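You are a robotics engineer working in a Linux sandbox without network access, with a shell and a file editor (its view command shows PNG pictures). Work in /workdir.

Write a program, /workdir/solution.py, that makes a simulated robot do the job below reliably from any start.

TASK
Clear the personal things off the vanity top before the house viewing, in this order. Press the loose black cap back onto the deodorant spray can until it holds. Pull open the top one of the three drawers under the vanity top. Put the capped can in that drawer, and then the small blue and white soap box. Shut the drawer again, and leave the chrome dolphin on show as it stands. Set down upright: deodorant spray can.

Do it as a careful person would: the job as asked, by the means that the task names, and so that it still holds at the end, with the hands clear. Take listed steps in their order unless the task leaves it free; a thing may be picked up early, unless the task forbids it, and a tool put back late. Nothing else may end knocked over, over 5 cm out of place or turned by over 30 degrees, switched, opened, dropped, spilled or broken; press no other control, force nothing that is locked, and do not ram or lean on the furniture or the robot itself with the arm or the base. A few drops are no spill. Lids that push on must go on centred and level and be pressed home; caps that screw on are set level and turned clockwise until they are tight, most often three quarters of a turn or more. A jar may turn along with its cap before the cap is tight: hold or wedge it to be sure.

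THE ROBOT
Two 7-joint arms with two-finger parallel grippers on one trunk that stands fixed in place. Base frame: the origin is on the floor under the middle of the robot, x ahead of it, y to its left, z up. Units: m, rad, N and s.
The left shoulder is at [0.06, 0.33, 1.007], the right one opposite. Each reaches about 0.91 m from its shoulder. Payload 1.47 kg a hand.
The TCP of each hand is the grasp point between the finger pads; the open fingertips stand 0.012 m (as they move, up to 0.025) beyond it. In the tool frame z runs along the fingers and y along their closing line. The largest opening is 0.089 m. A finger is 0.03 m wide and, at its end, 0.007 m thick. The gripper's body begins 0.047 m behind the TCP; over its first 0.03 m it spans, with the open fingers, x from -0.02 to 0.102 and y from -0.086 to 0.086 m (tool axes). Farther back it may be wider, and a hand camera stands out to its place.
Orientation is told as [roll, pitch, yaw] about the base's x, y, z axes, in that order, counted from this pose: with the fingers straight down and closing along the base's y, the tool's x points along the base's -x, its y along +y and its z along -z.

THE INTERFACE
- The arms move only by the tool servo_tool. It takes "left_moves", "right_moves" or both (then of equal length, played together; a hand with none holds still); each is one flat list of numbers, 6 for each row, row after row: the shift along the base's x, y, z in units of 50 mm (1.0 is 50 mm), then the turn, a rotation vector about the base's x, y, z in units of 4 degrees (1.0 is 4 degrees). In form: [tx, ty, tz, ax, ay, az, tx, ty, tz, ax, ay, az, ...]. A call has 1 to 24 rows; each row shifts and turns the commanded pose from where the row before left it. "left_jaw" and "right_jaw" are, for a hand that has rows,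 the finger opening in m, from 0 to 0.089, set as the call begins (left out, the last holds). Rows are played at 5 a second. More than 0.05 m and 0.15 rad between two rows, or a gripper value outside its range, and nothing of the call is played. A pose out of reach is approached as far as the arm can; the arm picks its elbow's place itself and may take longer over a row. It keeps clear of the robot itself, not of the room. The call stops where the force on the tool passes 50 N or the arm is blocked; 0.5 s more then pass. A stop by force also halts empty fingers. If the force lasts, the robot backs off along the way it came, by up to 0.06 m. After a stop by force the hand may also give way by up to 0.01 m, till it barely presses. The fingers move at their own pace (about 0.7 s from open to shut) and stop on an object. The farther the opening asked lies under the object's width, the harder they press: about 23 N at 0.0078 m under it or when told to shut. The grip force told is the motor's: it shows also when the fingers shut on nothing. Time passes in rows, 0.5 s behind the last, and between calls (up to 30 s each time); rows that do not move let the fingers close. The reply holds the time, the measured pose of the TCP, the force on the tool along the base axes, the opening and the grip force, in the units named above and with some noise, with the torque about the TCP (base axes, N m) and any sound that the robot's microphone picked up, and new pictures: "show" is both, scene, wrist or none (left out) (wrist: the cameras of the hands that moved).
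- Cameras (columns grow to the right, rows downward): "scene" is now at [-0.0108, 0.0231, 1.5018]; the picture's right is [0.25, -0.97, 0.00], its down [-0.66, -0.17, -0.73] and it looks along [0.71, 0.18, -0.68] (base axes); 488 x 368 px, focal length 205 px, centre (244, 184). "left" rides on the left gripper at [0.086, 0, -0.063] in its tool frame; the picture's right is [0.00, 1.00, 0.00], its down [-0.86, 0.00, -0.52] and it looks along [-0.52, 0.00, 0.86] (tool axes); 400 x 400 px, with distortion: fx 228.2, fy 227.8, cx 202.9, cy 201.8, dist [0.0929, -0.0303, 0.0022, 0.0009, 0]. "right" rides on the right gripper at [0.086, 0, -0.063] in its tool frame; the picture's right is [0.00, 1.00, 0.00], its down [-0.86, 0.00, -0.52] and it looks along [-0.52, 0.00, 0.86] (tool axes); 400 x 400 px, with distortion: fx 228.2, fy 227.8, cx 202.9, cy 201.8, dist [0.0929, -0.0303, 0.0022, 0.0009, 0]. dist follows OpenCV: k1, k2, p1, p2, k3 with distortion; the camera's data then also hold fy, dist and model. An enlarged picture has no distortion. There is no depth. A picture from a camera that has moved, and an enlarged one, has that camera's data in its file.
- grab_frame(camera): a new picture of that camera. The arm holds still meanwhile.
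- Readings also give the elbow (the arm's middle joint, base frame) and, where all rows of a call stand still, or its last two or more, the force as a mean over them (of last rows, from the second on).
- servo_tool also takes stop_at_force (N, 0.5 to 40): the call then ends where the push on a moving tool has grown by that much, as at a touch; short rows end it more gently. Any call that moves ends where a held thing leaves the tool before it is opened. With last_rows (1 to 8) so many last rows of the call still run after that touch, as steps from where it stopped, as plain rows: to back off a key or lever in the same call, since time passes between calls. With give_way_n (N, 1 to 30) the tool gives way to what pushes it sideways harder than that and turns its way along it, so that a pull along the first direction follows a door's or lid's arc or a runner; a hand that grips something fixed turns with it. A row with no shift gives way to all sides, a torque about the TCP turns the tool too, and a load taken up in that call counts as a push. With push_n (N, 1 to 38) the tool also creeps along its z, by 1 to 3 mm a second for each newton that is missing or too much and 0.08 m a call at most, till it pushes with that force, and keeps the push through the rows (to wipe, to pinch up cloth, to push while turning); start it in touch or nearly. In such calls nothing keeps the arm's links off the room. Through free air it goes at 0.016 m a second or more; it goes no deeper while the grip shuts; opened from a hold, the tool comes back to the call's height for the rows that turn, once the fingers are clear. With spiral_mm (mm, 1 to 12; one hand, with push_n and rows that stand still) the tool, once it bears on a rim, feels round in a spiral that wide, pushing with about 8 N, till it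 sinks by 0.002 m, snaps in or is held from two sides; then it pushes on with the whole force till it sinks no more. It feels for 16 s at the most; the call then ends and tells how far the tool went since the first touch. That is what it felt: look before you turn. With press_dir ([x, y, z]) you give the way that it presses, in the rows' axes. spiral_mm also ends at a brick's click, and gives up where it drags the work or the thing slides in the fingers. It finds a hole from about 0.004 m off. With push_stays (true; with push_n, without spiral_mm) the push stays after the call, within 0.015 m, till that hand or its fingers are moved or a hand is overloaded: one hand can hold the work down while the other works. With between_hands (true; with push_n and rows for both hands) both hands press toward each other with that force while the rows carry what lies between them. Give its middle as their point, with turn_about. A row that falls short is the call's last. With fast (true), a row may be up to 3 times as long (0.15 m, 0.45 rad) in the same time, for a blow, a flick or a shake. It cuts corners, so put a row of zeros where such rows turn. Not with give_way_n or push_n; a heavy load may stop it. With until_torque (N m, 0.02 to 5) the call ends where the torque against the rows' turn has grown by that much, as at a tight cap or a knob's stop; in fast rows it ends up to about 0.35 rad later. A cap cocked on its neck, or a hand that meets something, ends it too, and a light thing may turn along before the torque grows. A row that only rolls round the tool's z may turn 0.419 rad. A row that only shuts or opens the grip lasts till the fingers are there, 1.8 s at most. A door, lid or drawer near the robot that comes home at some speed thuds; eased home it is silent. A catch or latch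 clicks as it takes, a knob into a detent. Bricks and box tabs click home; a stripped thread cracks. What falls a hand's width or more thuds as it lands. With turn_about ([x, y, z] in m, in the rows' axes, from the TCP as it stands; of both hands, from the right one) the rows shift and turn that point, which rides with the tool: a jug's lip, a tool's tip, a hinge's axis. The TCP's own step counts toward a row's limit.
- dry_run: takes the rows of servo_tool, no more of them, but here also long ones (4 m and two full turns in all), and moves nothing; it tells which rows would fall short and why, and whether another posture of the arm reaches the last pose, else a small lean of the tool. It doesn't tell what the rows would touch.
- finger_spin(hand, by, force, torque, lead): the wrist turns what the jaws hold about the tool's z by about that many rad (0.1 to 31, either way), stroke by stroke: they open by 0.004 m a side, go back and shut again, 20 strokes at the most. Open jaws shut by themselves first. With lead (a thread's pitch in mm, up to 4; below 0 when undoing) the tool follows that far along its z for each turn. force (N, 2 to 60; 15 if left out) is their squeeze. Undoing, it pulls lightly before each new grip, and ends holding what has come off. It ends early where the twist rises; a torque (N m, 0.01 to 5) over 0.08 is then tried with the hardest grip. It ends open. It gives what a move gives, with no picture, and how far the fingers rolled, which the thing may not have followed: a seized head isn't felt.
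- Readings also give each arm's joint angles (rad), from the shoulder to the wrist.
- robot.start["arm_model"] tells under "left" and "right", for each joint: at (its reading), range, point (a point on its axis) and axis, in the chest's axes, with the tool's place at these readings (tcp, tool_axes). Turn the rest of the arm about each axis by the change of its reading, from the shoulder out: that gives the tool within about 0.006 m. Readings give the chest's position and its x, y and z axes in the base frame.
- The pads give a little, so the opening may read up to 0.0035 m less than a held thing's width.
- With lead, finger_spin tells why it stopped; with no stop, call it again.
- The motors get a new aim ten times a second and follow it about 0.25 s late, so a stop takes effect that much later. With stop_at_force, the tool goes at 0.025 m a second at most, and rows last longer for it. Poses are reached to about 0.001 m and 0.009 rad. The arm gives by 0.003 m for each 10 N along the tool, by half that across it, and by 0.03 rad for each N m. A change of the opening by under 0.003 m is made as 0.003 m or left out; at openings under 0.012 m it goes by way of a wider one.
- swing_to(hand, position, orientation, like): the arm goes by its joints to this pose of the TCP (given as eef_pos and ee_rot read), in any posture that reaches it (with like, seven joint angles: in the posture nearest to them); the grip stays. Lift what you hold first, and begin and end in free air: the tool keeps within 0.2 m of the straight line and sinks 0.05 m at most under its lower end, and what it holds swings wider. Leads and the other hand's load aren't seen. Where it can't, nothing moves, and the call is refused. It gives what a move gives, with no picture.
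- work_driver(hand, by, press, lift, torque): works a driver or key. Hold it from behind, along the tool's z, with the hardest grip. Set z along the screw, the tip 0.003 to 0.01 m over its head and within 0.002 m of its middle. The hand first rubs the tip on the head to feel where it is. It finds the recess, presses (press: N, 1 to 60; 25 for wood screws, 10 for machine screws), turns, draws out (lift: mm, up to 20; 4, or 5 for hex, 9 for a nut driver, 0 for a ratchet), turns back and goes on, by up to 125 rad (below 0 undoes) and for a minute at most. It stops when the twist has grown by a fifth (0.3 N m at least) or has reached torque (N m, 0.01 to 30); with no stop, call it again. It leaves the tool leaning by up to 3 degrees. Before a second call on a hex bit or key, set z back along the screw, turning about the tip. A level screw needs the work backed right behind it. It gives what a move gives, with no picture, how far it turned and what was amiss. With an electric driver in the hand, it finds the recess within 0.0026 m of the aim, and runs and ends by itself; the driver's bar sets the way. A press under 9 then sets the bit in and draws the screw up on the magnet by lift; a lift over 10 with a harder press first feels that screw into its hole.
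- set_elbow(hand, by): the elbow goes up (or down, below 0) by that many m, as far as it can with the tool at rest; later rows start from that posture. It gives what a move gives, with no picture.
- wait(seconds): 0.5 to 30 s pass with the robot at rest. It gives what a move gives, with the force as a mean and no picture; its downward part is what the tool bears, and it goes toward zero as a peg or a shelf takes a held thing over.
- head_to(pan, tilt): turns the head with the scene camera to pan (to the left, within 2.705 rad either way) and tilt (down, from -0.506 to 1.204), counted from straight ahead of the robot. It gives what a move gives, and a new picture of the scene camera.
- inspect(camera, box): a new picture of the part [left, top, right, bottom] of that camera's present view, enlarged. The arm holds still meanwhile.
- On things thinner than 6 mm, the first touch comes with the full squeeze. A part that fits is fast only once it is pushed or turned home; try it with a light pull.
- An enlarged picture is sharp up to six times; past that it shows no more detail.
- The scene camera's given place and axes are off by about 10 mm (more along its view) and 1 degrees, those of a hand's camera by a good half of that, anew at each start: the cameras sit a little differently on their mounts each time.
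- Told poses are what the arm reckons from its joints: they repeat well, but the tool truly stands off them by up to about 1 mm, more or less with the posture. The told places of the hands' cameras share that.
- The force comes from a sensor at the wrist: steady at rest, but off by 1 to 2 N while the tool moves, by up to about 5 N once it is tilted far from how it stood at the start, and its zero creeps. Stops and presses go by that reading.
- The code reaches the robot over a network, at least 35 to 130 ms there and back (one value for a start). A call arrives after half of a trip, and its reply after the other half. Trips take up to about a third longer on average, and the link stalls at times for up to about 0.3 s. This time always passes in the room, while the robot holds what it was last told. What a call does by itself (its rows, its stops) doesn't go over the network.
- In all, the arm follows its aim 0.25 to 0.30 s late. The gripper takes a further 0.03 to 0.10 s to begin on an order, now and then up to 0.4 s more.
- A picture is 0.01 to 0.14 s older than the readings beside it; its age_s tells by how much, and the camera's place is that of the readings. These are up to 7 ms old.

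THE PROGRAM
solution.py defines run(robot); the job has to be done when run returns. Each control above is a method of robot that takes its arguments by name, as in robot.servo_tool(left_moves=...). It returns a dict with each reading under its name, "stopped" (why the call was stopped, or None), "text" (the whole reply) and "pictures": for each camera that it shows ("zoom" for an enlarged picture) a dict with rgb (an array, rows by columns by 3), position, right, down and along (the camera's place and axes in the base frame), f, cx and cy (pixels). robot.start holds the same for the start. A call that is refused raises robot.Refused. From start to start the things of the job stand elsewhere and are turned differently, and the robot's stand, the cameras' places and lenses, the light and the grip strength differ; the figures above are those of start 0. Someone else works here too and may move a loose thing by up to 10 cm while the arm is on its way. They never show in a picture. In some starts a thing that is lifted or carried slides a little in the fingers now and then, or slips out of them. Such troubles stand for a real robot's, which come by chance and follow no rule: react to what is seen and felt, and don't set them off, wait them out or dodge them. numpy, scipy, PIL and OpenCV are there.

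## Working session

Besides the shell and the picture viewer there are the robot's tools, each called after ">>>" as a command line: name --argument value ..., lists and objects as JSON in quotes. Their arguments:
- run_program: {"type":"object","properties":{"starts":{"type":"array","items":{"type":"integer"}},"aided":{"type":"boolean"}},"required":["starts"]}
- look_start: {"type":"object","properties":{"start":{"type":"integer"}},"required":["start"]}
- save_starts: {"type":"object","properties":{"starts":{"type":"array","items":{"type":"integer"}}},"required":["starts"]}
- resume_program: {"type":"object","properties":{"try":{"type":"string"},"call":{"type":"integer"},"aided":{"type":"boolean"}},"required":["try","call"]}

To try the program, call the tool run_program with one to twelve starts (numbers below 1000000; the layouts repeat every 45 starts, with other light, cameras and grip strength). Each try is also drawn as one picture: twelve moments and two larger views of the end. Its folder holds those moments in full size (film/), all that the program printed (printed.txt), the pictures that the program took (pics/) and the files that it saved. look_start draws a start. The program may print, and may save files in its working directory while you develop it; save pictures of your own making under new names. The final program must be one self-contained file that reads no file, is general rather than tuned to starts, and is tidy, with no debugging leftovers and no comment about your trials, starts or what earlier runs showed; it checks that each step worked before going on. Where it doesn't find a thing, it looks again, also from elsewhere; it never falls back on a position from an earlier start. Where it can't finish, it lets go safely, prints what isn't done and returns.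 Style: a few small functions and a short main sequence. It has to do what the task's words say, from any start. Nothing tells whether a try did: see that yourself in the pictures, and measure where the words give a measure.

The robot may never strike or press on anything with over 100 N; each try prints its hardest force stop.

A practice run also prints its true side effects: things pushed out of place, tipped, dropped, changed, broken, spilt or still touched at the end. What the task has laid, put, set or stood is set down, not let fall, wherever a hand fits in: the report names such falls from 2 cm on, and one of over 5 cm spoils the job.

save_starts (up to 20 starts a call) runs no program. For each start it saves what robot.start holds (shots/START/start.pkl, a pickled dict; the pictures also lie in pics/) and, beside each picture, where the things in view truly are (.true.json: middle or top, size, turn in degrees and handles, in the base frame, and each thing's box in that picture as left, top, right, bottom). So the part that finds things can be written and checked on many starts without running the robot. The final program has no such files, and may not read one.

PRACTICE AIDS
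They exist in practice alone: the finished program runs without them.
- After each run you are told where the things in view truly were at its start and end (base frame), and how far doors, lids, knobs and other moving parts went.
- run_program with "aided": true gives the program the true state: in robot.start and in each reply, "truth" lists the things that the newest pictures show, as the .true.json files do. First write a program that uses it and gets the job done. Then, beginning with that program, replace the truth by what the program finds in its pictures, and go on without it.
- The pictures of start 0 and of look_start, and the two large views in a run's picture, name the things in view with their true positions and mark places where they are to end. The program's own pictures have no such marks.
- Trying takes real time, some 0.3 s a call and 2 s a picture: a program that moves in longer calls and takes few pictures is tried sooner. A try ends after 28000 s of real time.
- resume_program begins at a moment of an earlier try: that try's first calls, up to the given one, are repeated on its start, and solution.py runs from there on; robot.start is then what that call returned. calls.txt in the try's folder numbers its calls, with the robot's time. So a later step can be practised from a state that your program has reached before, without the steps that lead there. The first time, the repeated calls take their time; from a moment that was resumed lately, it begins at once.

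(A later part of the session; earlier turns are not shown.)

```bash
cd /workdir; cat src/d_plan.py
```

```text
# ---------------------------------------------------------------- planning

FREE_Z = 1.12                                    # the tool swings freely above this height
HOVER = 0.052                                    # a load feels its way down from this far over its place
LOOK_BACK = 0.13                                 # first look at a thing from this far behind its grip
TILTS = np.array([-0.9, -0.6, -0.3, 0.0, 0.25, 0.5, 0.7, 0.9, 1.1, 1.3])
JAW = {"cap": 0.064, "can": 0.062, "capped can": 0.062, "soap box": 0.078}  # just clear of the thing
FOLDED = [-0.2, 0.0, 1.75, 0.0, 1.52]            # joints 2 to 6 with the hand close above the shoulder
FINGERTIP = shift(0.015, 0, -0.025)              # from the lower corner of the shut fingers to the TCP

Plan = namedtuple("Plan", "cost hand posture poses")


def cheapest(plans):
    return min((plan for plan in plans if plan and np.isfinite(plan.cost)), key=lambda plan: plan.cost,
               default=None)


class Planner:
    """Tries out straight tool paths on the arm model; an infinite cost means it can't be done."""

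    def __init__(self, arms, room):
        self.arms, self.room = arms, room
        self.snags = {hand: [] for hand in HANDS}  # postures in which an arm met something unforeseen
        self.drags = []                            # from where things have been drawn, and which way

    def crowding(self, hand, centres, radii, skip, own=0):
        """Grows as spheres come within 3 cm of anything. The first `own` ones may touch the trunk."""
        trunk = [solid(np.eye(4), ranges) for ranges in TRUNK]
        for name, arm in self.arms.items():
            top = 1.08 if name == hand else 1.4
            trunk.append(solid(shift(*arm.shoulder[:2]), ((-0.1, 0.1), (-0.1, 0.1), (0.8, top)), 0.1))
        room = [(distance(centres, body) - radii).min(1) for body in self.room.solids(skip)]
        room = np.array(room + [(distance(centres[:, own:], body) - radii[own:]).min(1) for body in trunk])
        return np.where(room.min(0) < 0.002, np.inf, (np.maximum(1 - room / 0.03, 0) ** 2).sum(0))

    def strain(self, hand, q, jaw, load=None, skip=()):
        """Cost of postures: things close by, joints near their ends, a stretched elbow and known snags."""
        arm = self.arms[hand]
        low = np.maximum(arm.limits[:, 0], (-9, -1.3, -9, 0.55, -9, -1.2, -9))
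        high = np.minimum(arm.limits[:, 1], (9, 1.75, 9, 2.8, 9, 2.3, 9))
        spare = np.minimum(q - low, high - q)
        cost = (np.maximum(1 - spare / 0.4, 0) ** 2).sum(1) + 0.03 * (q[:, 4] ** 2 + q[:, 5] ** 2 / 4)
        cost += sum(4 * np.maximum(1 - np.abs(q - snag).max(1) / 0.4, 0) for snag in self.snags[hand])
        cost[spare.min(1) < 0.05] = np.inf
        return cost + self.crowding(hand, *arm.body(q, jaw, load), skip, own=4)

    def stand(self, hand, poses, jaw, load=None, skip=()):
        """The best posture for each tool pose, and its cost."""
        arm, local = self.arms[hand], hand_spheres(jaw)
        centres = apply(poses, local[:, :3])
        near = np.flatnonzero(np.linalg.norm(self.wrists(hand, poses), axis=1) < 0.72)
        near = near[np.isfinite(self.crowding(hand, centres[near], local[:, 3], skip))] if len(near) else near
        best, costs = np.zeros((len(poses), 7)), np.full(len(poses), np.inf)
        for swivel in (0.0, 0.7, -0.7) if len(near) else ():
            q, miss = arm.posture(poses[near], swivel)
            cost = self.strain(hand, q, jaw, None if load is None else load[near], skip) + 0.2 * abs(swivel)
            better = (miss < 0.001) & (cost < costs[near])
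            best[near[better]], costs[near[better]] = q[better], cost[better]
        return best, costs

    def trace(self, hand, q, costs, way, jaw, load=None, skip=()):
        """Follow straight lines through the way's poses. Returns the last postures and worst costs."""
        arm, q, costs = self.arms[hand], q.copy(), costs.copy()
        for goal in way:
            live = np.flatnonzero(np.isfinite(costs))
            if not len(live):
                break
            first = arm.links(q[live])[1]
            offset, rotation = difference(first, goal[live])
            steps = int(1 + max(np.linalg.norm(offset, axis=1).max() / 0.02,
                                np.linalg.norm(rotation, axis=1).max() / 0.12))
            for part in np.arange(1, steps + 1) / steps:
                moved, miss = arm.solve(q[live], blend(first, goal[live], part), 2)
                cost = self.strain(hand, moved, jaw, None if load is None else load[live], skip)
                cost[(miss > 0.002) | (np.abs(moved - q[live]).max(1) > 0.3)] = np.inf
                q[live], costs[live] = moved, np.maximum(costs[live], cost)
                live, first = live[np.isfinite(cost)], first[np.isfinite(cost)]
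                if not len(live):
                    break
        return q, costs

    def approach(self, hand, poses, back, jaw, skip=()):
        """Postures at the poses and high above `back`, and the cost of coming down from there."""
        q, costs = self.stand(hand, poses, jaw, skip=skip)
        high, costs = self.trace(hand, q, costs, [back], jaw, skip=skip)
        high, costs = self.trace(hand, high, costs, [self.overhead(hand, back)], OPEN if skip else jaw)
        return q, high, costs

    def overhead(self, hand, poses):
        """The poses, raised to where the arm swings freely and drawn in as far as its reach requires."""
        poses = at_height(poses, FREE_Z)
        x, y, z = self.wrists(hand, poses).T
        excess = np.maximum(1 - np.sqrt(np.maximum(0.64 ** 2 - z ** 2, 0.1)) / np.hypot(x, y), 0)
        poses[:, :2, 3] -= np.transpose([x * excess, y * excess])
        return poses

    def wrists(self, hand, poses):
        """Where the wrist is, from the shoulder, at these tool poses."""
        return poses[:, :3, 3] - 0.247 * poses[:, :3, 2] - self.arms[hand].shoulder

    def route(self, hand, first, last):
        """Postures to swing through: the direct way where it is clear, else round with the arm folded."""
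        arm = self.arms[hand]
        crowding = self.crowding(hand, *arm.body(np.linspace(first, last, 40), OPEN), (), own=4)
        if crowding.max() <= crowding[[0, -1]].max() + 0.05:
            return [last]
        return [np.r_[first[0], FOLDED, first[6]], np.r_[last[0], FOLDED, last[6]], last]

    def view(self, point, back, azimuth, tilt, hands=HANDS):
        """A pose that points the hand at a place from this far back, about from the given direction."""
        swerves = np.array([(a, t) for a in np.arange(-1.2, 1.3, 0.2) for t in np.arange(-0.2, 0.5, 0.1)])
        poses = np.array([aim(point, azimuth + a, tilt + t) @ shift(z=-back) for a, t in swerves])
        plans = []
        for hand in hands:
            _, high, costs = self.approach(hand, poses, poses, OPEN)
            costs += swerves ** 2 @ (2, 8)
            k = np.argmin(costs)
            plans.append(Plan(costs[k], hand, high[k], dict(back=poses[k])))
        return cheapest(plans)

    def carry(self, name, goals, goal_costs, onto=None):
        """The cheapest way for one hand to take a thing and set it down at one of the goal poses."""
        return cheapest(self.carry_with(hand, name, goals, goal_costs, onto) for hand in HANDS if len(goals))

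    def carry_with(self, hand, name, goals, goal_costs, onto):
        """Rate the ways to pick up and to set down singly, then try the best pairs that share a hold."""
        holds, kinds, picks = grips(name, self.room.things[name])
        loads, backs = np.array([load_spheres(name, hold) for hold in holds]), picks @ shift(z=-LOOK_BACK)
        q_pick, q_high, pick_costs = self.approach(hand, picks, backs, JAW[name], (name,))
        pick_costs += 0.6 * (lean(picks) - 0.4) ** 2
        usable = np.unique(kinds[np.isfinite(pick_costs)])
        if not len(usable):
            return None
        pairs = grid(usable, np.arange(len(goals)))
        held, targets = pairs[np.linspace(0, len(pairs) - 1, min(len(pairs), 30000)).astype(int)].T
        places = goals[targets] @ holds[held]
        q_place, place_costs = self.set_down(hand, name, places, loads[held], goals[0], onto)
        i, j = np.concatenate([grid(np.flatnonzero((kinds == kind) & np.isfinite(pick_costs)),
                                    np.flatnonzero((held == kind) & np.isfinite(place_costs)))
                               for kind in usable]).T
        costs = pick_costs[i] + place_costs[j] + goal_costs[targets[j]]
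        costs += 0.1 * np.abs(q_pick[i] - q_place[j]).sum(1)
        order = np.argsort(costs)[:600]
        for first in range(0, len(order), 100):
            batch = order[first:first + 100]
            a, b = i[batch], j[batch]
            poses = dict(back=backs[a], pick=picks[a], place=places[b], goal=goals[targets[b]])
            if plan := self.transfer(hand, name, q_pick[a], q_high[a], costs[batch], poses, loads[held[b]], onto):
                return plan
        return None

    def set_down(self, hand, name, places, loads, goal, onto):
        """Postures at the places, and the cost of leaving a load there and drawing the hand away."""
        jaw, skip, leaves = JAW[name], (name, onto), leaving(places, goal)
        q, costs = self.stand(hand, places, jaw, loads, skip)
        _, costs = self.trace(hand, q, costs, [leaves, at_height(leaves, 1.0)], jaw, skip=skip)
        if onto:
            costs += np.where(lean(places) < -0.35, np.inf, brink(self.room, stand_off(places)))
        return q, costs

    def transfer(self, hand, name, q_pick, q_high, costs, poses, loads, onto):
        """The plan for the pick that is best carried to its place, by the first way that allows any."""
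        jaw, skip = JAW[name], (name, onto)
        ups, leaves = shift(z=0.035) @ poses["pick"], leaving(poses["place"], poses["goal"][0])
        lifted = self.trace(hand, q_pick, np.zeros(len(ups)), [ups], jaw, skip=(name,))
        for level, way, over in self.ways(name, ups, poses["place"], poses["goal"], onto):
            q, worst = self.trace(hand, *lifted, way + [over], jaw, loads, (name,))
            q, worst = self.trace(hand, q, worst, [poses["place"]], jaw, loads, skip)
            q, worst = self.trace(hand, q, worst, [leaves, at_height(leaves, FREE_Z)], jaw, skip=skip)
            k = np.argmin(costs + worst)
            if np.isfinite(worst[k]):
                poses = dict(poses, way=np.stack(way, 1), over=over, leave=leaves)
                return Plan(costs[k] + worst[k] + 2 * (level - TOP_Z), hand, q_high[k],
                            {key: choices[k] for key, choices in poses.items()})
        return None

    def ways(self, name, ups, places, goals, onto):
        """Ways from the lifted tools to above their places, best first.

        A load keeps low, clear of the overhang and off the bare floor.
        It goes down into the drawer where that is emptiest.
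        """
        room, source, stowing = self.room, in_drawer(self.room.things[name]), in_drawer(goals[0])
        (x, y, _), spot = room.place(name), emptiest(room, name)
        inside, gate, entry = np.clip(y, -0.11, 0.11), spot[1], apply(room.drawer(), spot)
        if source:
            steps = [((part * (0.029 - room.out / 2 - x), part * (inside - y)), False) for part in (1, 0.3)]
        elif stowing:
            steps = [((min(0.08 - x, 0), side - y), side == gate) for side in (gate, inside)]
        elif onto:
            toward = room.place(onto)[:2] - (x, y)
            toward = np.maximum(toward * max(1 - 0.15 / np.linalg.norm(toward), 0), (0, -1))
            steps = [(toward, False), ((0, 0), False)]
        else:
            steps = [((0, 0), False)]
        levels = [FLOOR_Z - TOP_Z + 0.05] * (source and stowing) + ([0.195] if onto else [0.035, 0.08, 0.2])
        for level, (step, by_entry) in product(TOP_Z + np.array(levels), steps):
            over = shift(z=max(level - foot(name, goals[0])[2], 0.035)) @ places
            aside, high = shift(*room.vanity[:3, :2] @ step), at_height(ups, over[:, 2, 3])
            way = [aside @ ups if source or onto else high, aside @ high, stand_off(over) if onto else over]
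            if by_entry:
                inward, over = (entry - middle(name, goals)) * (1, 1, 0), shift(z=HOVER) @ places
                way[-1:] = shifted(way[-1], inward), shifted(over, inward)
            yield level, way, over

    def awkwardness(self, name, poses):
        """Roughly what it costs to take a thing from above at each of the poses, which share one stance."""
        _, _, picks = grips(name, poses[0])
        picks = picks[(picks[:, 2, 2] < -0.7) & ((lean(picks) > -0.15) | (name in ROUND))]
        holds = np.linalg.inv(poses[0]) @ picks[::len(picks) // 90 + 1]
        picks = (poses[None] @ holds[:, None]).reshape(-1, 4, 4)
        costs = [self.stand(hand, picks, JAW[name], skip=(name,))[1].reshape(-1, len(poses)) for hand in HANDS]
        return np.minimum(np.min(costs, (0, 1)), 4)

    def set_aside(self, name, stance):
        """The cheapest way to carry a thing to a place on the top from which it is easily taken again."""
        things, pose = self.room.things, self.room.things[name]
        goals, costs = handy_spots(self.room, name, stance, self.arms)
        plan = self.carry(name, goals, costs if name in ROUND else costs + self.awkwardness(name, goals))
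        for _ in range(8 if plan and rolling(name, stance) else 0):
            things[name] = goal = plan.poses["goal"]
            righting = self.set_aside(name, np.eye(4))
            things[name] = pose
            if righting:
                break
            offsets, rotations = difference(goals, goal)
            costs = costs + 5 * (np.linalg.norm(offsets, axis=1) / 0.12 + np.linalg.norm(rotations, axis=1) < 1)
            plan = self.carry(name, goals, costs)
        return plan

    def strokes(self, name):
        """Offsets by which to draw a thing that does not roll to a handier place, and their costs."""
        pose = self.room.things[name]
        goals, costs = handy_spots(self.room, name, resting(name, pose), self.arms)
        offsets = middle(name, goals[::6]) - middle(name, pose)
        return offsets, costs[::6] + self.awkwardness(name, spread_over(offsets, pose[None]))

    def rolling_strokes(self, name):
        """Short strokes for a lying round thing; their costs count the whole way to where it can be taken."""
        room, pose = self.room, self.room.things[name]
        leans = abs(pose[2, 2]) > 0.25
        slides, rolls = np.meshgrid([0.0] if leans else np.arange(-8, 9) * 0.02, np.arange(-16, 17) * 0.01)
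        axes = turn(z=heading(pose[:3, 2]))[:3, :2].T
        ends = spread_over(np.dstack([slides, rolls]).reshape(-1, 2) @ axes, pose[None])
        depth = middle(name, np.linalg.inv(room.vanity) @ ends)[:, 0].reshape(rolls.shape)

        def scrapes(poses):
            walls, things = clearance(name, poses, room.walls()), clearance(name, poses, room.loose((name,)))
            return 300 * np.maximum(0.002 - np.minimum(walls, things - 0.006), 0).reshape(rolls.shape)

        here = (slides == 0) & (rolls == 0)
        tolls = 0.2 + scrapes(ends) + (0 if in_drawer(pose) else 100 * (depth < 0.06))
        ways = spread_costs(np.where(here, 0, np.inf), tolls)
        goals = (ways <= np.percentile(ways, 35)) & ~here
        costs = np.where(goals, 10 * np.abs(depth - (-0.1 if in_drawer(pose) else 0.12)), np.inf)
        costs[goals] += 3 * self.awkwardness(name, ends[goals.ravel()]) + tolls[goals]
        on_the_way = np.mean([scrapes(blend(ends, pose, part)) for part in (0, 0.25, 0.5, 0.75)], 0)
        costs = spread_costs(costs, tolls) + on_the_way * np.maximum(np.abs(slides) / 0.02, np.abs(rolls) / 0.01)
        short = (np.abs(slides) < 0.09) & (np.abs(rolls) < 0.025) & ~here
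        return np.dstack([slides, rolls * np.where(slides, 1.2, 2)])[short] @ axes, 5 * costs[short]

    def drag(self, name, offsets, offset_costs):
        """The cheapest way to lay a fingertip on top of a thing and draw it along by one of the offsets."""
        pose = self.room.things[name]
        for place, way in self.drags:
            if np.linalg.norm(place - middle(name, pose)) < 0.008:
                offset_costs = offset_costs + 100 * np.maximum(unit(offsets) @ way, 0) ** 4
        touches = fingertip_poses(name, pose, offsets[np.argmin(offset_costs)])
        return cheapest(self.drag_with(hand, name, touches, offsets, offset_costs) for hand in HANDS)

    def drag_with(self, hand, name, touches, offsets, offset_costs):
        pose, backs = self.room.things[name], shift(z=0.03) @ touches @ shift(z=-0.08)
        q, high, costs = self.approach(hand, touches, backs, 0.0, (name,))
        a, b = np.divmod(np.argsort(costs[:, None] + offset_costs, None)[:600], len(offsets))
        ends = touches[a]
        ends[:, :3, 3] += offsets[b]
        leaves = shift(z=0.03) @ ends @ shift(z=-0.08 * in_drawer(pose))
        loads = np.array([load_spheres(name, np.linalg.inv(pose) @ touch) for touch in touches[a]])
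        q, costs = self.trace(hand, q[a], costs[a], [ends], 0.0, None if rolling(name, pose) else loads, (name,))
        _, costs = self.trace(hand, q, costs, [leaves, at_height(leaves, FREE_Z)], 0.0, skip=(name,))
        k = np.argmin(costs + offset_costs[b])
        return Plan(costs[k] + offset_costs[b[k]], hand, high[a[k]],
                    dict(back=backs[a[k]], touch=touches[a[k]], end=ends[k], leave=leaves[k]))

    def slide(self, target):
        """The grip, on the knob or on the rim of its front, that takes the drawer nearest to the target."""
        knob = [turn(x=roll) @ aim((-0.004, 0, 0), np.pi, tilt)
                for roll in np.arange(-1.2, 1.3, 0.2) for tilt in (-0.6, -0.75, -0.95)]
        rim = [aim((0.031, y, 0.088), azimuth, tilt) for y in (-0.1, -0.05, 0, 0.05, 0.1)
               for azimuth in (np.pi / 2, -np.pi / 2) for tilt in (-0.4, 0, 0.4)]
        return cheapest(self.slide_with(hand, np.array(holds), aside, target)
                        for hand in HANDS for holds, aside in ((knob, -0.012), (rim, 0.0)))

    def slide_with(self, hand, holds, aside, target):
        room, was = self.room, self.room.out
        away = shift(aside) @ holds @ shift(z=-0.045)
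        grip, back = room.knob() @ holds, room.knob() @ away
        q, high, costs = self.approach(hand, grip, back, 0.06)
        stages = []
        for out in np.linspace(was, target, int(2 + abs(target - was) / 0.02))[1:]:
            room.slide_to(out)
            q, costs = self.trace(hand, q, costs, [room.knob() @ holds], 0.04, skip=("drawer",))
            stages.append((out, q, costs))
        plan = None
        for out, q, costs in reversed(stages):
            room.slide_to(out)
            leave = room.knob() @ away
            costs = self.trace(hand, q, costs, [leave, at_height(leave, FREE_Z)], 0.06)[1]
            k = np.argmin(costs)
            if np.isfinite(costs[k]):
                plan = Plan(costs[k] + 100 * abs(target - out), hand, high[k],
                            dict(back=back[k], grip=grip[k], end=room.knob() @ holds[k], leave=leave[k]))
                break
        room.slide_to(was)
        return plan


def lean(tools):
    """How far the fingers lean from straight down; positive with the camera on top."""
    return np.arctan2(tools[..., 2, 0], -tools[..., 2, 2])


def leaving(tools, goal):
    """Where the opened fingers go before they rise: back along themselves on the top, nowhere in the drawer."""
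    return tools if in_drawer(goal) else tools @ shift(z=-0.07)


def stand_off(tools):
    """The poses, drawn back level so that the camera sees past a held cap what lay under it."""
    back = unit(tools[..., :3, 0] * (1, 1, 0)) * (0.05 + 0.055 * np.maximum(lean(tools), 0))[..., None]
    return shifted(tools, -back)


def round_holds(name, pose):
    """Tool poses relative to a round thing: near its top if it stands, along it or by its ends if it lies."""
    if lying(pose):
        heights = SIZES[name][2] / 2 + np.array([0] if name == "cap" else [-0.05, 0, 0.03, 0.055])
        holds = np.array([aim((0, 0, z), 0, tilt, roll) @ shift(z=-0.015 * np.sin(tilt))
                          for z in heights for tilt in np.arange(0, np.pi, 0.15) for roll in (0, np.pi)])
        if name == "cap":
            ends = [turn(z=tilt) @ turn(y=np.pi / 2) @ turn(z=way * np.pi / 2)
                    for tilt in (-0.4, 0, 0.4) for way in (1, -1)]
            holds = np.concatenate([holds, shift(z=CAP_H / 2) @ ends @ shift(z=-0.012)])
        palm = hand_spheres(JAW[name])[hand_spheres(JAW[name])[:, 2] < -0.05]
        spare = distance(apply(holds, palm[:, :3]), thing_solid(name, np.eye(4))) - palm[:, 3]
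        return holds[spare.min(1) > 0.004]
    point = summit(name, pose) - (0, 0, {"cap": 0.01, "capped can": 0.03, "can": 0.047}[name])
    holds = [aim(point, heading(pose[:3, 0]), abs(tilt), np.pi * (tilt < 0)) for tilt in TILTS]
    return np.linalg.inv(pose) @ np.array(holds)


def grips(name, pose):
    """Tool poses relative to the thing, and for each way to take it the number of one and its pose."""
    if name in ROUND:
        holds, turns = round_holds(name, pose), FINE_TURNS if lying(pose) else TURNS
        picks = (pose @ turns)[None] @ holds[:, None]
        return holds, np.repeat(np.arange(len(holds)), len(turns)), picks.reshape(-1, 4, 4)
    point = foot(name, pose) + (0, 0, max(height(name, pose) / 2, 0.029))
    level = [k for k in range(3) if abs(pose[2, k]) < 0.7]
    long = max(level, key=lambda k: SIZES[name][k])
    picks = np.array([aim(point, heading(way * pose[:3, long]), tilt) for way in (1, -1) for tilt in TILTS])
    return np.linalg.inv(pose) @ picks, np.arange(len(picks)), picks


def load_spheres(name, hold):
    """Spheres in the tool frame that fill a held thing."""
    x, y, z = SIZES[name]
    if name == "soap box":
        spheres = [(a * (x / 2 - 0.01), b * (y / 2 - 0.01), z / 2, 0.013) for a in (-1, 0, 1) for b in (-1, 1)]
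    else:
        spheres = [(0, 0, h, RADIUS + 0.001) for h in np.linspace(0.022, z - 0.021, 5)]
    spheres = np.array(spheres)
    return np.column_stack([apply(np.linalg.inv(hold), spheres[:, :3]), spheres[:, 3]])


def next_stances(name, pose):
    """How to set a thing down, best first: the soap box as it lies, a round thing as near upright as can be."""
    if name == "soap box":
        return [resting(name, turn(z=-heading(pose[:3, int(abs(pose[2, 0]) > 0.7)])) @ pose)]
    tips = [0] if upright(pose) else [0, np.pi / 2] if pose[2, 2] > -0.7 else [np.pi / 2, np.pi]
    return [resting(name, turn(y=tip)) for tip in tips]


def clearance(name, poses, others):
    """How far a thing at each of the poses stays from the other solids."""
    spheres = load_spheres(name, np.eye(4))
    gaps = [(distance(apply(poses, spheres[:, :3]), body) - spheres[:, 3]).min(1) for body in others]
    return np.min([np.ones(len(poses))] + gaps, 0)


def free_spots(name, stance, feet, others):
    """Poses at the feet, turned all ways, that stay clear of the other solids, and by how far."""
    goals = (np.array(feet)[:, None] @ TURNS @ stance).reshape(-1, 4, 4)
    spare = clearance(name, goals, others)
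    return goals[spare > 0.006], spare[spare > 0.006]


def emptiest(room, name):
    """Where, in its own frame, the drawer's open floor is farthest from walls, overhang and other things."""
    points = grid(np.arange(0.08, 0.25, 0.005), np.arange(-0.15, 0.15, 0.005), [FLOOR_Z + 0.01])
    gaps = [distance(apply(room.drawer(), points), body) for body in room.walls() + room.loose((name,))]
    gaps = np.maximum(gaps + [room.out - points[:, 0]], 0.001)
    return points[np.argmin((gaps ** -4).sum(0))]


def drawer_spots(room, name):
    """Poses on the drawer's floor or, for the soap box, on what lies there; the costs keep a gap for the soap."""
    others = room.walls() + room.loose((name,))
    feet = [room.drawer() @ shift(x, y, FLOOR_Z) for x in np.arange(0.1, max(room.out - 0.03, 0.121), 0.02)
            for y in np.arange(-0.135, 0.14, 0.03)]
    raised = [shift(z=0.03) @ pose for pose in feet] * (name == "soap box")
    stance = next_stances(name, room.things[name])[0]
    goals, spare = free_spots(name, stance, feet + raised, others)
    costs = np.maximum(1 - spare / 0.03, 0) ** 2 + 5 * (goals[:, 2, 3] - stance[2, 3] > FLOOR_Z + 0.01)
    if name != "soap box" and not in_drawer(room.things.get("soap box", room.vanity @ shift(z=TOP_Z))):
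        gaps, widths = free_spots("soap box", np.eye(4), feet, others)
        for widest in gaps[np.argsort(widths)[-1:]]:
            costs += 25 * np.maximum(0.2 - np.linalg.norm(goals[:, :3, 3] - widest[:3, 3], axis=1), 0)
    return goals, costs


def brink(room, poses):
    """The cost of handling a thing that can roll so close to the top's edge."""
    return 30 * np.maximum(0.14 - (np.linalg.inv(room.vanity) @ poses)[:, 0, 3], 0)


def handy_spots(room, name, stance, arms):
    """Free poses on the front of the top, and costs that favour those near a shoulder."""
    xs = (0.11, 0.15) if lying(stance) else (0.07, 0.12, 0.17) if name in ROUND else (0.06, 0.12)
    feet = [room.vanity @ shift(x, y, TOP_Z) for x in xs for y in np.arange(-0.36, 0.2, 0.06)]
    goals, spare = free_spots(name, stance, feet, room.loose((name,)))
    reach = np.min([np.linalg.norm(goals[:, :2, 3] - arm.shoulder[:2], axis=1) for arm in arms.values()], 0)
    far = np.linalg.norm(goals[:, :3, 3] - room.knob()[:3, 3], axis=1)
    costs = 3 * np.maximum(1 - spare / 0.08, 0) ** 2 + 20 * np.maximum(reach - 0.55, 0) + 2 * far
    if name in ROUND:
        costs += 3 * np.abs(goals[:, :3, 2] @ room.vanity[:3, 1]) if lying(stance) else brink(room, goals)
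    return goals, costs - costs.min()


def spread_costs(costs, tolls):
    """For each cell of a map, the least sum of a cell's cost and the tolls on the way between the two."""
    for _ in costs:
        costs = np.minimum(costs, minimum_filter(costs, 3) + tolls)
    return costs


def fingertip_poses(name, pose, stroke):
    """Tool poses with a shut fingertip on top of a thing; on a can, at several places of its body."""
    points, tips = [summit(name, pose)], [FINGERTIP]
    if rolling(name, pose):
        side = turn(z=heading(pose[:3, 2]))[:3, 1]
        up = np.cross(pose[:3, 2], side)
        spots = apply(pose, grid([0], [0], [CAP_H / 2] if name == "cap" else (0.03, 0.075, 0.105))) + RADIUS * up
        points = [spot + lead * (stroke @ side) * side for spot in spots for lead in (-0.2, 0.1)]
        sideways = [shift(0.007, 0, -0.025) @ turn(z=way * np.pi / 2) for way in (1, -1)]
        tips += [FINGERTIP @ turn(z=np.pi)] + sideways
    return np.array([aim(point, heading(way), tilt) @ tip for point in points for way in TURNS[:, :3, 0]
                     for tilt in (0.3, 0.5, 0.8, 1.0, 1.15, 1.3) for tip in tips])
```

```bash
cd /workdir; cat src/a_base.py src/c_room.py
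```

```text
"""Cap the deodorant can, then put it and the soap box away in the vanity's top drawer.

Poses are 4 x 4 matrices in the base frame. The vanity's frame has its origin on the floor
under the top knob, x into the vanity and y to the left along it.
"""
from collections import namedtuple
from contextlib import suppress
from copy import copy
from itertools import product

import cv2
import numpy as np
from scipy.ndimage import map_coordinates, minimum_filter
from scipy.optimize import least_squares
from scipy.spatial.transform import Rotation

HANDS = ("left", "right")
OPEN = 0.089

# Sizes of the furniture and of the things (m).
TOP_Z, FLOOR_Z, KNOB_Z = 0.85, 0.596, (0.68, 0.47, 0.26)
RADIUS, CAP_H, CAN_H, CAP_SEAT = 0.024, 0.043, 0.154, 0.123
SOAP = np.array([0.092, 0.062, 0.034])
DOLPHIN = np.array([0.139, 0.064, 0.136])


class Failed(Exception):
    """A step cannot be done this way. The weight tells how much that speaks against trying again."""
    weight = 1


class Slipped(Failed):
    """A held thing has left the fingers."""
    weight = 0


class Stuck(Failed):
    """A thing was not found from any side, or no way is left to take it where it belongs."""
    weight = 3


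# ---------------------------------------------------------------- geometry

def shift(x=0.0, y=0.0, z=0.0):
    pose = np.eye(4)
    pose[:3, 3] = x, y, z
    return pose


def turn(x=0.0, y=0.0, z=0.0):
    pose = np.eye(4)
    pose[:3, :3] = cv2.Rodrigues(np.array([x, y, z], float))[0]
    return pose


def apply(pose, points):
    """The point(s) in the frame of the pose(s)."""
    origin = pose[:3, 3] if pose.ndim == 2 else pose[:, None, :3, 3]
    return np.asarray(points) @ np.swapaxes(pose[..., :3, :3], -1, -2) + origin


def unit(v):
    return v / np.maximum(np.linalg.norm(v, axis=-1, keepdims=True), 1e-12)


def heading(v):
    return np.arctan2(v[1], v[0])


def gap(a, b):
    return np.linalg.norm(a[:3, 3] - b[:3, 3])


def difference(a, b):
    """Shift and rotation vector that lead from pose(s) a to pose(s) b."""
    rotation = b[..., :3, :3] @ np.swapaxes(a[..., :3, :3], -1, -2)
    return b[..., :3, 3] - a[..., :3, 3], Rotation.from_matrix(rotation).as_rotvec()


def blend(first, last, part):
    """The poses that lie this part of the way from the first ones to the last ones."""
    offset, rotation = difference(first, last)
    poses = first.copy()
    poses[:, :3, :3] = Rotation.from_rotvec(part * rotation).as_matrix() @ first[:, :3, :3]
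    poses[:, :3, 3] += part * offset
    return poses


def grid(*axes):
    return np.stack(np.meshgrid(*axes, indexing="ij"), -1).reshape(-1, len(axes))


def around(point, span, step):
    steps = np.arange(-span, span + 1e-6, step)
    return point + grid(steps, steps, [0])


def spins(angles):
    poses = np.tile(np.eye(4), (len(angles), 1, 1))
    poses[:, :3, :3] = Rotation.from_rotvec(np.outer(angles, (0, 0, 1))).as_matrix()
    return poses


def spread_over(places, poses):
    """Each of the poses, shifted to each of the places."""
    poses = np.tile(poses, (len(places), 1, 1, 1))
    poses[..., :3, 3] += places[:, None]
    return poses.reshape(-1, 4, 4)


DOWN = turn(y=np.pi)
FINE_TURNS = spins(np.arange(48) * np.pi / 24)
TURNS = FINE_TURNS[::2]


def aim(point, azimuth, tilt, roll=0.0):
    """Tool pose whose fingers lean from straight down toward azimuth; camera ahead at roll 0."""
    return shift(*point) @ turn(z=azimuth) @ turn(y=-tilt) @ turn(z=np.pi + roll) @ DOWN


def shifted(poses, offsets):
    poses = poses.copy()
    poses[..., :3, 3] += offsets
    return poses


def at_height(poses, z):
    """The pose(s), raised to z where they are lower."""
    poses = poses.copy()
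    poses[..., 2, 3] = np.maximum(poses[..., 2, 3], z)
    return poses


# ---------------------------------------------------------------- what is in the way

FURNITURE = [  # x, y and z ranges in the vanity's frame
    ((0.0, 0.6), (-1.2, 1.2), (0.78, TOP_Z)),       # top
    ((0.015, 0.6), (0.19, 1.2), (0.0, 0.78)),       # cabinet left of, right of and under the drawer
    ((0.015, 0.6), (-1.2, -0.19), (0.0, 0.78)),
    ((0.0, 0.6), (-0.19, 0.19), (0.0, 0.56)),
    ((0.425, 0.6), (-1.2, 1.2), (TOP_Z, 2.0)),      # mirror wall
    ((-1.0, 0.0), (-1.2, -0.54), (0.0, 0.87)),      # side wing, its taps and its wall
    ((-0.5, 0.0), (-1.2, -0.85), (TOP_Z, 1.04)),
    ((-1.5, 0.6), (-1.2, -1.0), (TOP_Z, 2.0)),
    ((0.04, 0.45), (0.28, 0.83), (TOP_Z, 0.87)),    # basin and its taps
    ((0.27, 0.45), (0.42, 0.68), (TOP_Z, 1.02)),
    ((0.2, 0.45), (-1.0, -0.75), (TOP_Z, 1.3)),     # vase and its flowers
    ((0.05, 0.45), (-1.0, -0.6), (1.3, 2.0)),
    ((-0.45, 0.6), (0.93, 1.4), (0.0, 1.1)),        # chest at the left end
]
DRAWER = [  # the same for the shut drawer: floor, sides, front wall and front panel
    ((0.03, 0.39), (-0.19, 0.19), (0.565, FLOOR_Z)),
    ((0.03, 0.39), (0.177, 0.195), (0.565, 0.705)),
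    ((0.03, 0.39), (-0.195, -0.177), (0.565, 0.705)),
    ((0.028, 0.055), (-0.215, 0.215), (0.565, 0.705)),
    ((0.021, 0.041), (-0.215, 0.215), (0.715, 0.78)),
]
PLATE = ((-0.2, 0.162), (-0.462, 0.462), (0.68, 0.74))
TRUNK = [PLATE, ((-0.13, -0.05), (-0.04, 0.04), (0.74, 1.5)), ((-0.15, 0.06), (-0.1, 0.1), (1.42, 1.6))]
SIZES = {"cap": (2 * RADIUS, 2 * RADIUS, CAP_H), "can": (2 * RADIUS, 2 * RADIUS, CAN_H),
         "capped can": (2 * RADIUS, 2 * RADIUS, CAP_SEAT + CAP_H), "soap box": SOAP, "dolphin": DOLPHIN}
ROUND = ("cap", "can", "capped can")

Solid = namedtuple("Solid", "pose half rounding")  # a box whose edges along its z are rounded


def solid(frame, ranges, rounding=0.0):
    low, high = np.array(ranges, float).T
    return Solid(frame @ shift(*(low + high) / 2), (high - low) / 2 - (rounding, rounding, 0), rounding)


def thing_solid(name, pose, margin=0.0):
    """A thing's pose has its origin in the middle of its foot."""
    x, y, z = SIZES[name]
    rounding = {"soap box": 0.004, "dolphin": 0.02}.get(name, RADIUS) + margin
    x, y = x / 2 + margin, y / 2 + margin
    return solid(pose, ((-x, x), (-y, y), (-margin, z + margin)), rounding)


def distance(points, body):
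    out = np.maximum(np.abs((points - body.pose[:3, 3]) @ body.pose[:3, :3]) - body.half, 0)
    flat = np.maximum(np.hypot(out[..., 0], out[..., 1]) - body.rounding, 0)
    return np.hypot(flat, out[..., 2])


def upright(pose):
    return pose[2, 2] > 0.97


def lying(pose):
    """Whether a thing lies on its side or leans."""
    return bool(abs(pose[2, 2]) < 0.97)


def rolling(name, pose):
    return name in ROUND and lying(pose)


def middle(name, pose):
    return pose[..., :3, 3] + pose[..., :3, 2] * SIZES[name][2] / 2


def height(name, pose):
    x, y, z = np.abs(pose[2, :3]) * SIZES[name]
    return z + (np.hypot(x, y) if name in ROUND else x + y)


def summit(name, pose):
    return middle(name, pose) + (0, 0, height(name, pose) / 2)


def foot(name, pose):
    return middle(name, pose) - (0, 0, height(name, pose) / 2)


def resting(name, pose):
    """A thing that is turned as in the pose and rests on the level at the origin."""
    return shift(*-foot(name, pose)) @ pose


def in_drawer(pose):
    return bool(pose[2, 3] < TOP_Z - 0.05)


class Room:
    """What is known so far: the vanity's pose, how far the drawer is out, and the loose things."""

    def __init__(self):
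        self.vanity, self.out = None, 0.0
        self.things, self.brushes = {}, []

    def drawer(self):
        return self.vanity @ shift(-self.out)

    def knob(self):
        return self.drawer() @ shift(z=KNOB_Z[0])

    def ahead(self):
        return heading(self.vanity[:3, 0])

    def place(self, name):
        """Where a thing's middle is in the vanity's frame."""
        return apply(np.linalg.inv(self.vanity), middle(name, self.things[name]))

    def note(self, name, pose):
        """Remember where a thing is, and forget the others that it rules out."""
        for other in ("can", "cap") if name == "capped can" else ("capped can",) if name == "can" else ():
            self.things.pop(other, None)
        self.things[name] = pose

    def forget_top(self):
        """Forget the things that are to be cleared off the top, before looking for them anew."""
        self.things = {name: pose for name, pose in self.things.items() if in_drawer(pose) or name == "dolphin"}

    def pulled(self, first, last):
        """How far a move from one pose to another has drawn the drawer out."""
        return (first - last)[:3, 3] @ self.vanity[:3, 0]

    def slide_to(self, out):
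        """Move the drawer, and with it the things inside."""
        along = shift(*(self.out - out) * self.vanity[:3, 0])
        self.things = {name: along @ pose if in_drawer(pose) else pose for name, pose in self.things.items()}
        self.out = out

    def walls(self):
        return [solid(self.drawer(), ranges) for ranges in DRAWER[1:]]

    def loose(self, skip=()):
        return [brush._replace(pose=self.drawer() @ brush.pose) for brush in self.brushes] + [
            thing_solid(name, pose, 0.01 if name == "dolphin" else 0.003)
            for name, pose in self.things.items() if name not in skip]

    def solids(self, skip=()):
        drawer = [] if "drawer" in skip else [solid(self.drawer(), ranges) for ranges in DRAWER]
        return [solid(self.vanity, ranges) for ranges in FURNITURE] + drawer + self.loose(skip)

    def travel(self):
        """How far the drawer can come out before its front nears the robot's own plate."""
        front = apply(self.vanity, [(0.021, y, 0.71) for y in np.linspace(-0.215, 0.215, 44)])
        plate = solid(np.eye(4), PLATE)
        return next((out for out in np.arange(0.275, 0.1, -0.005)
                     if distance(front - out * self.vanity[:3, 0], plate).min() > 0.008), 0.1)
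```

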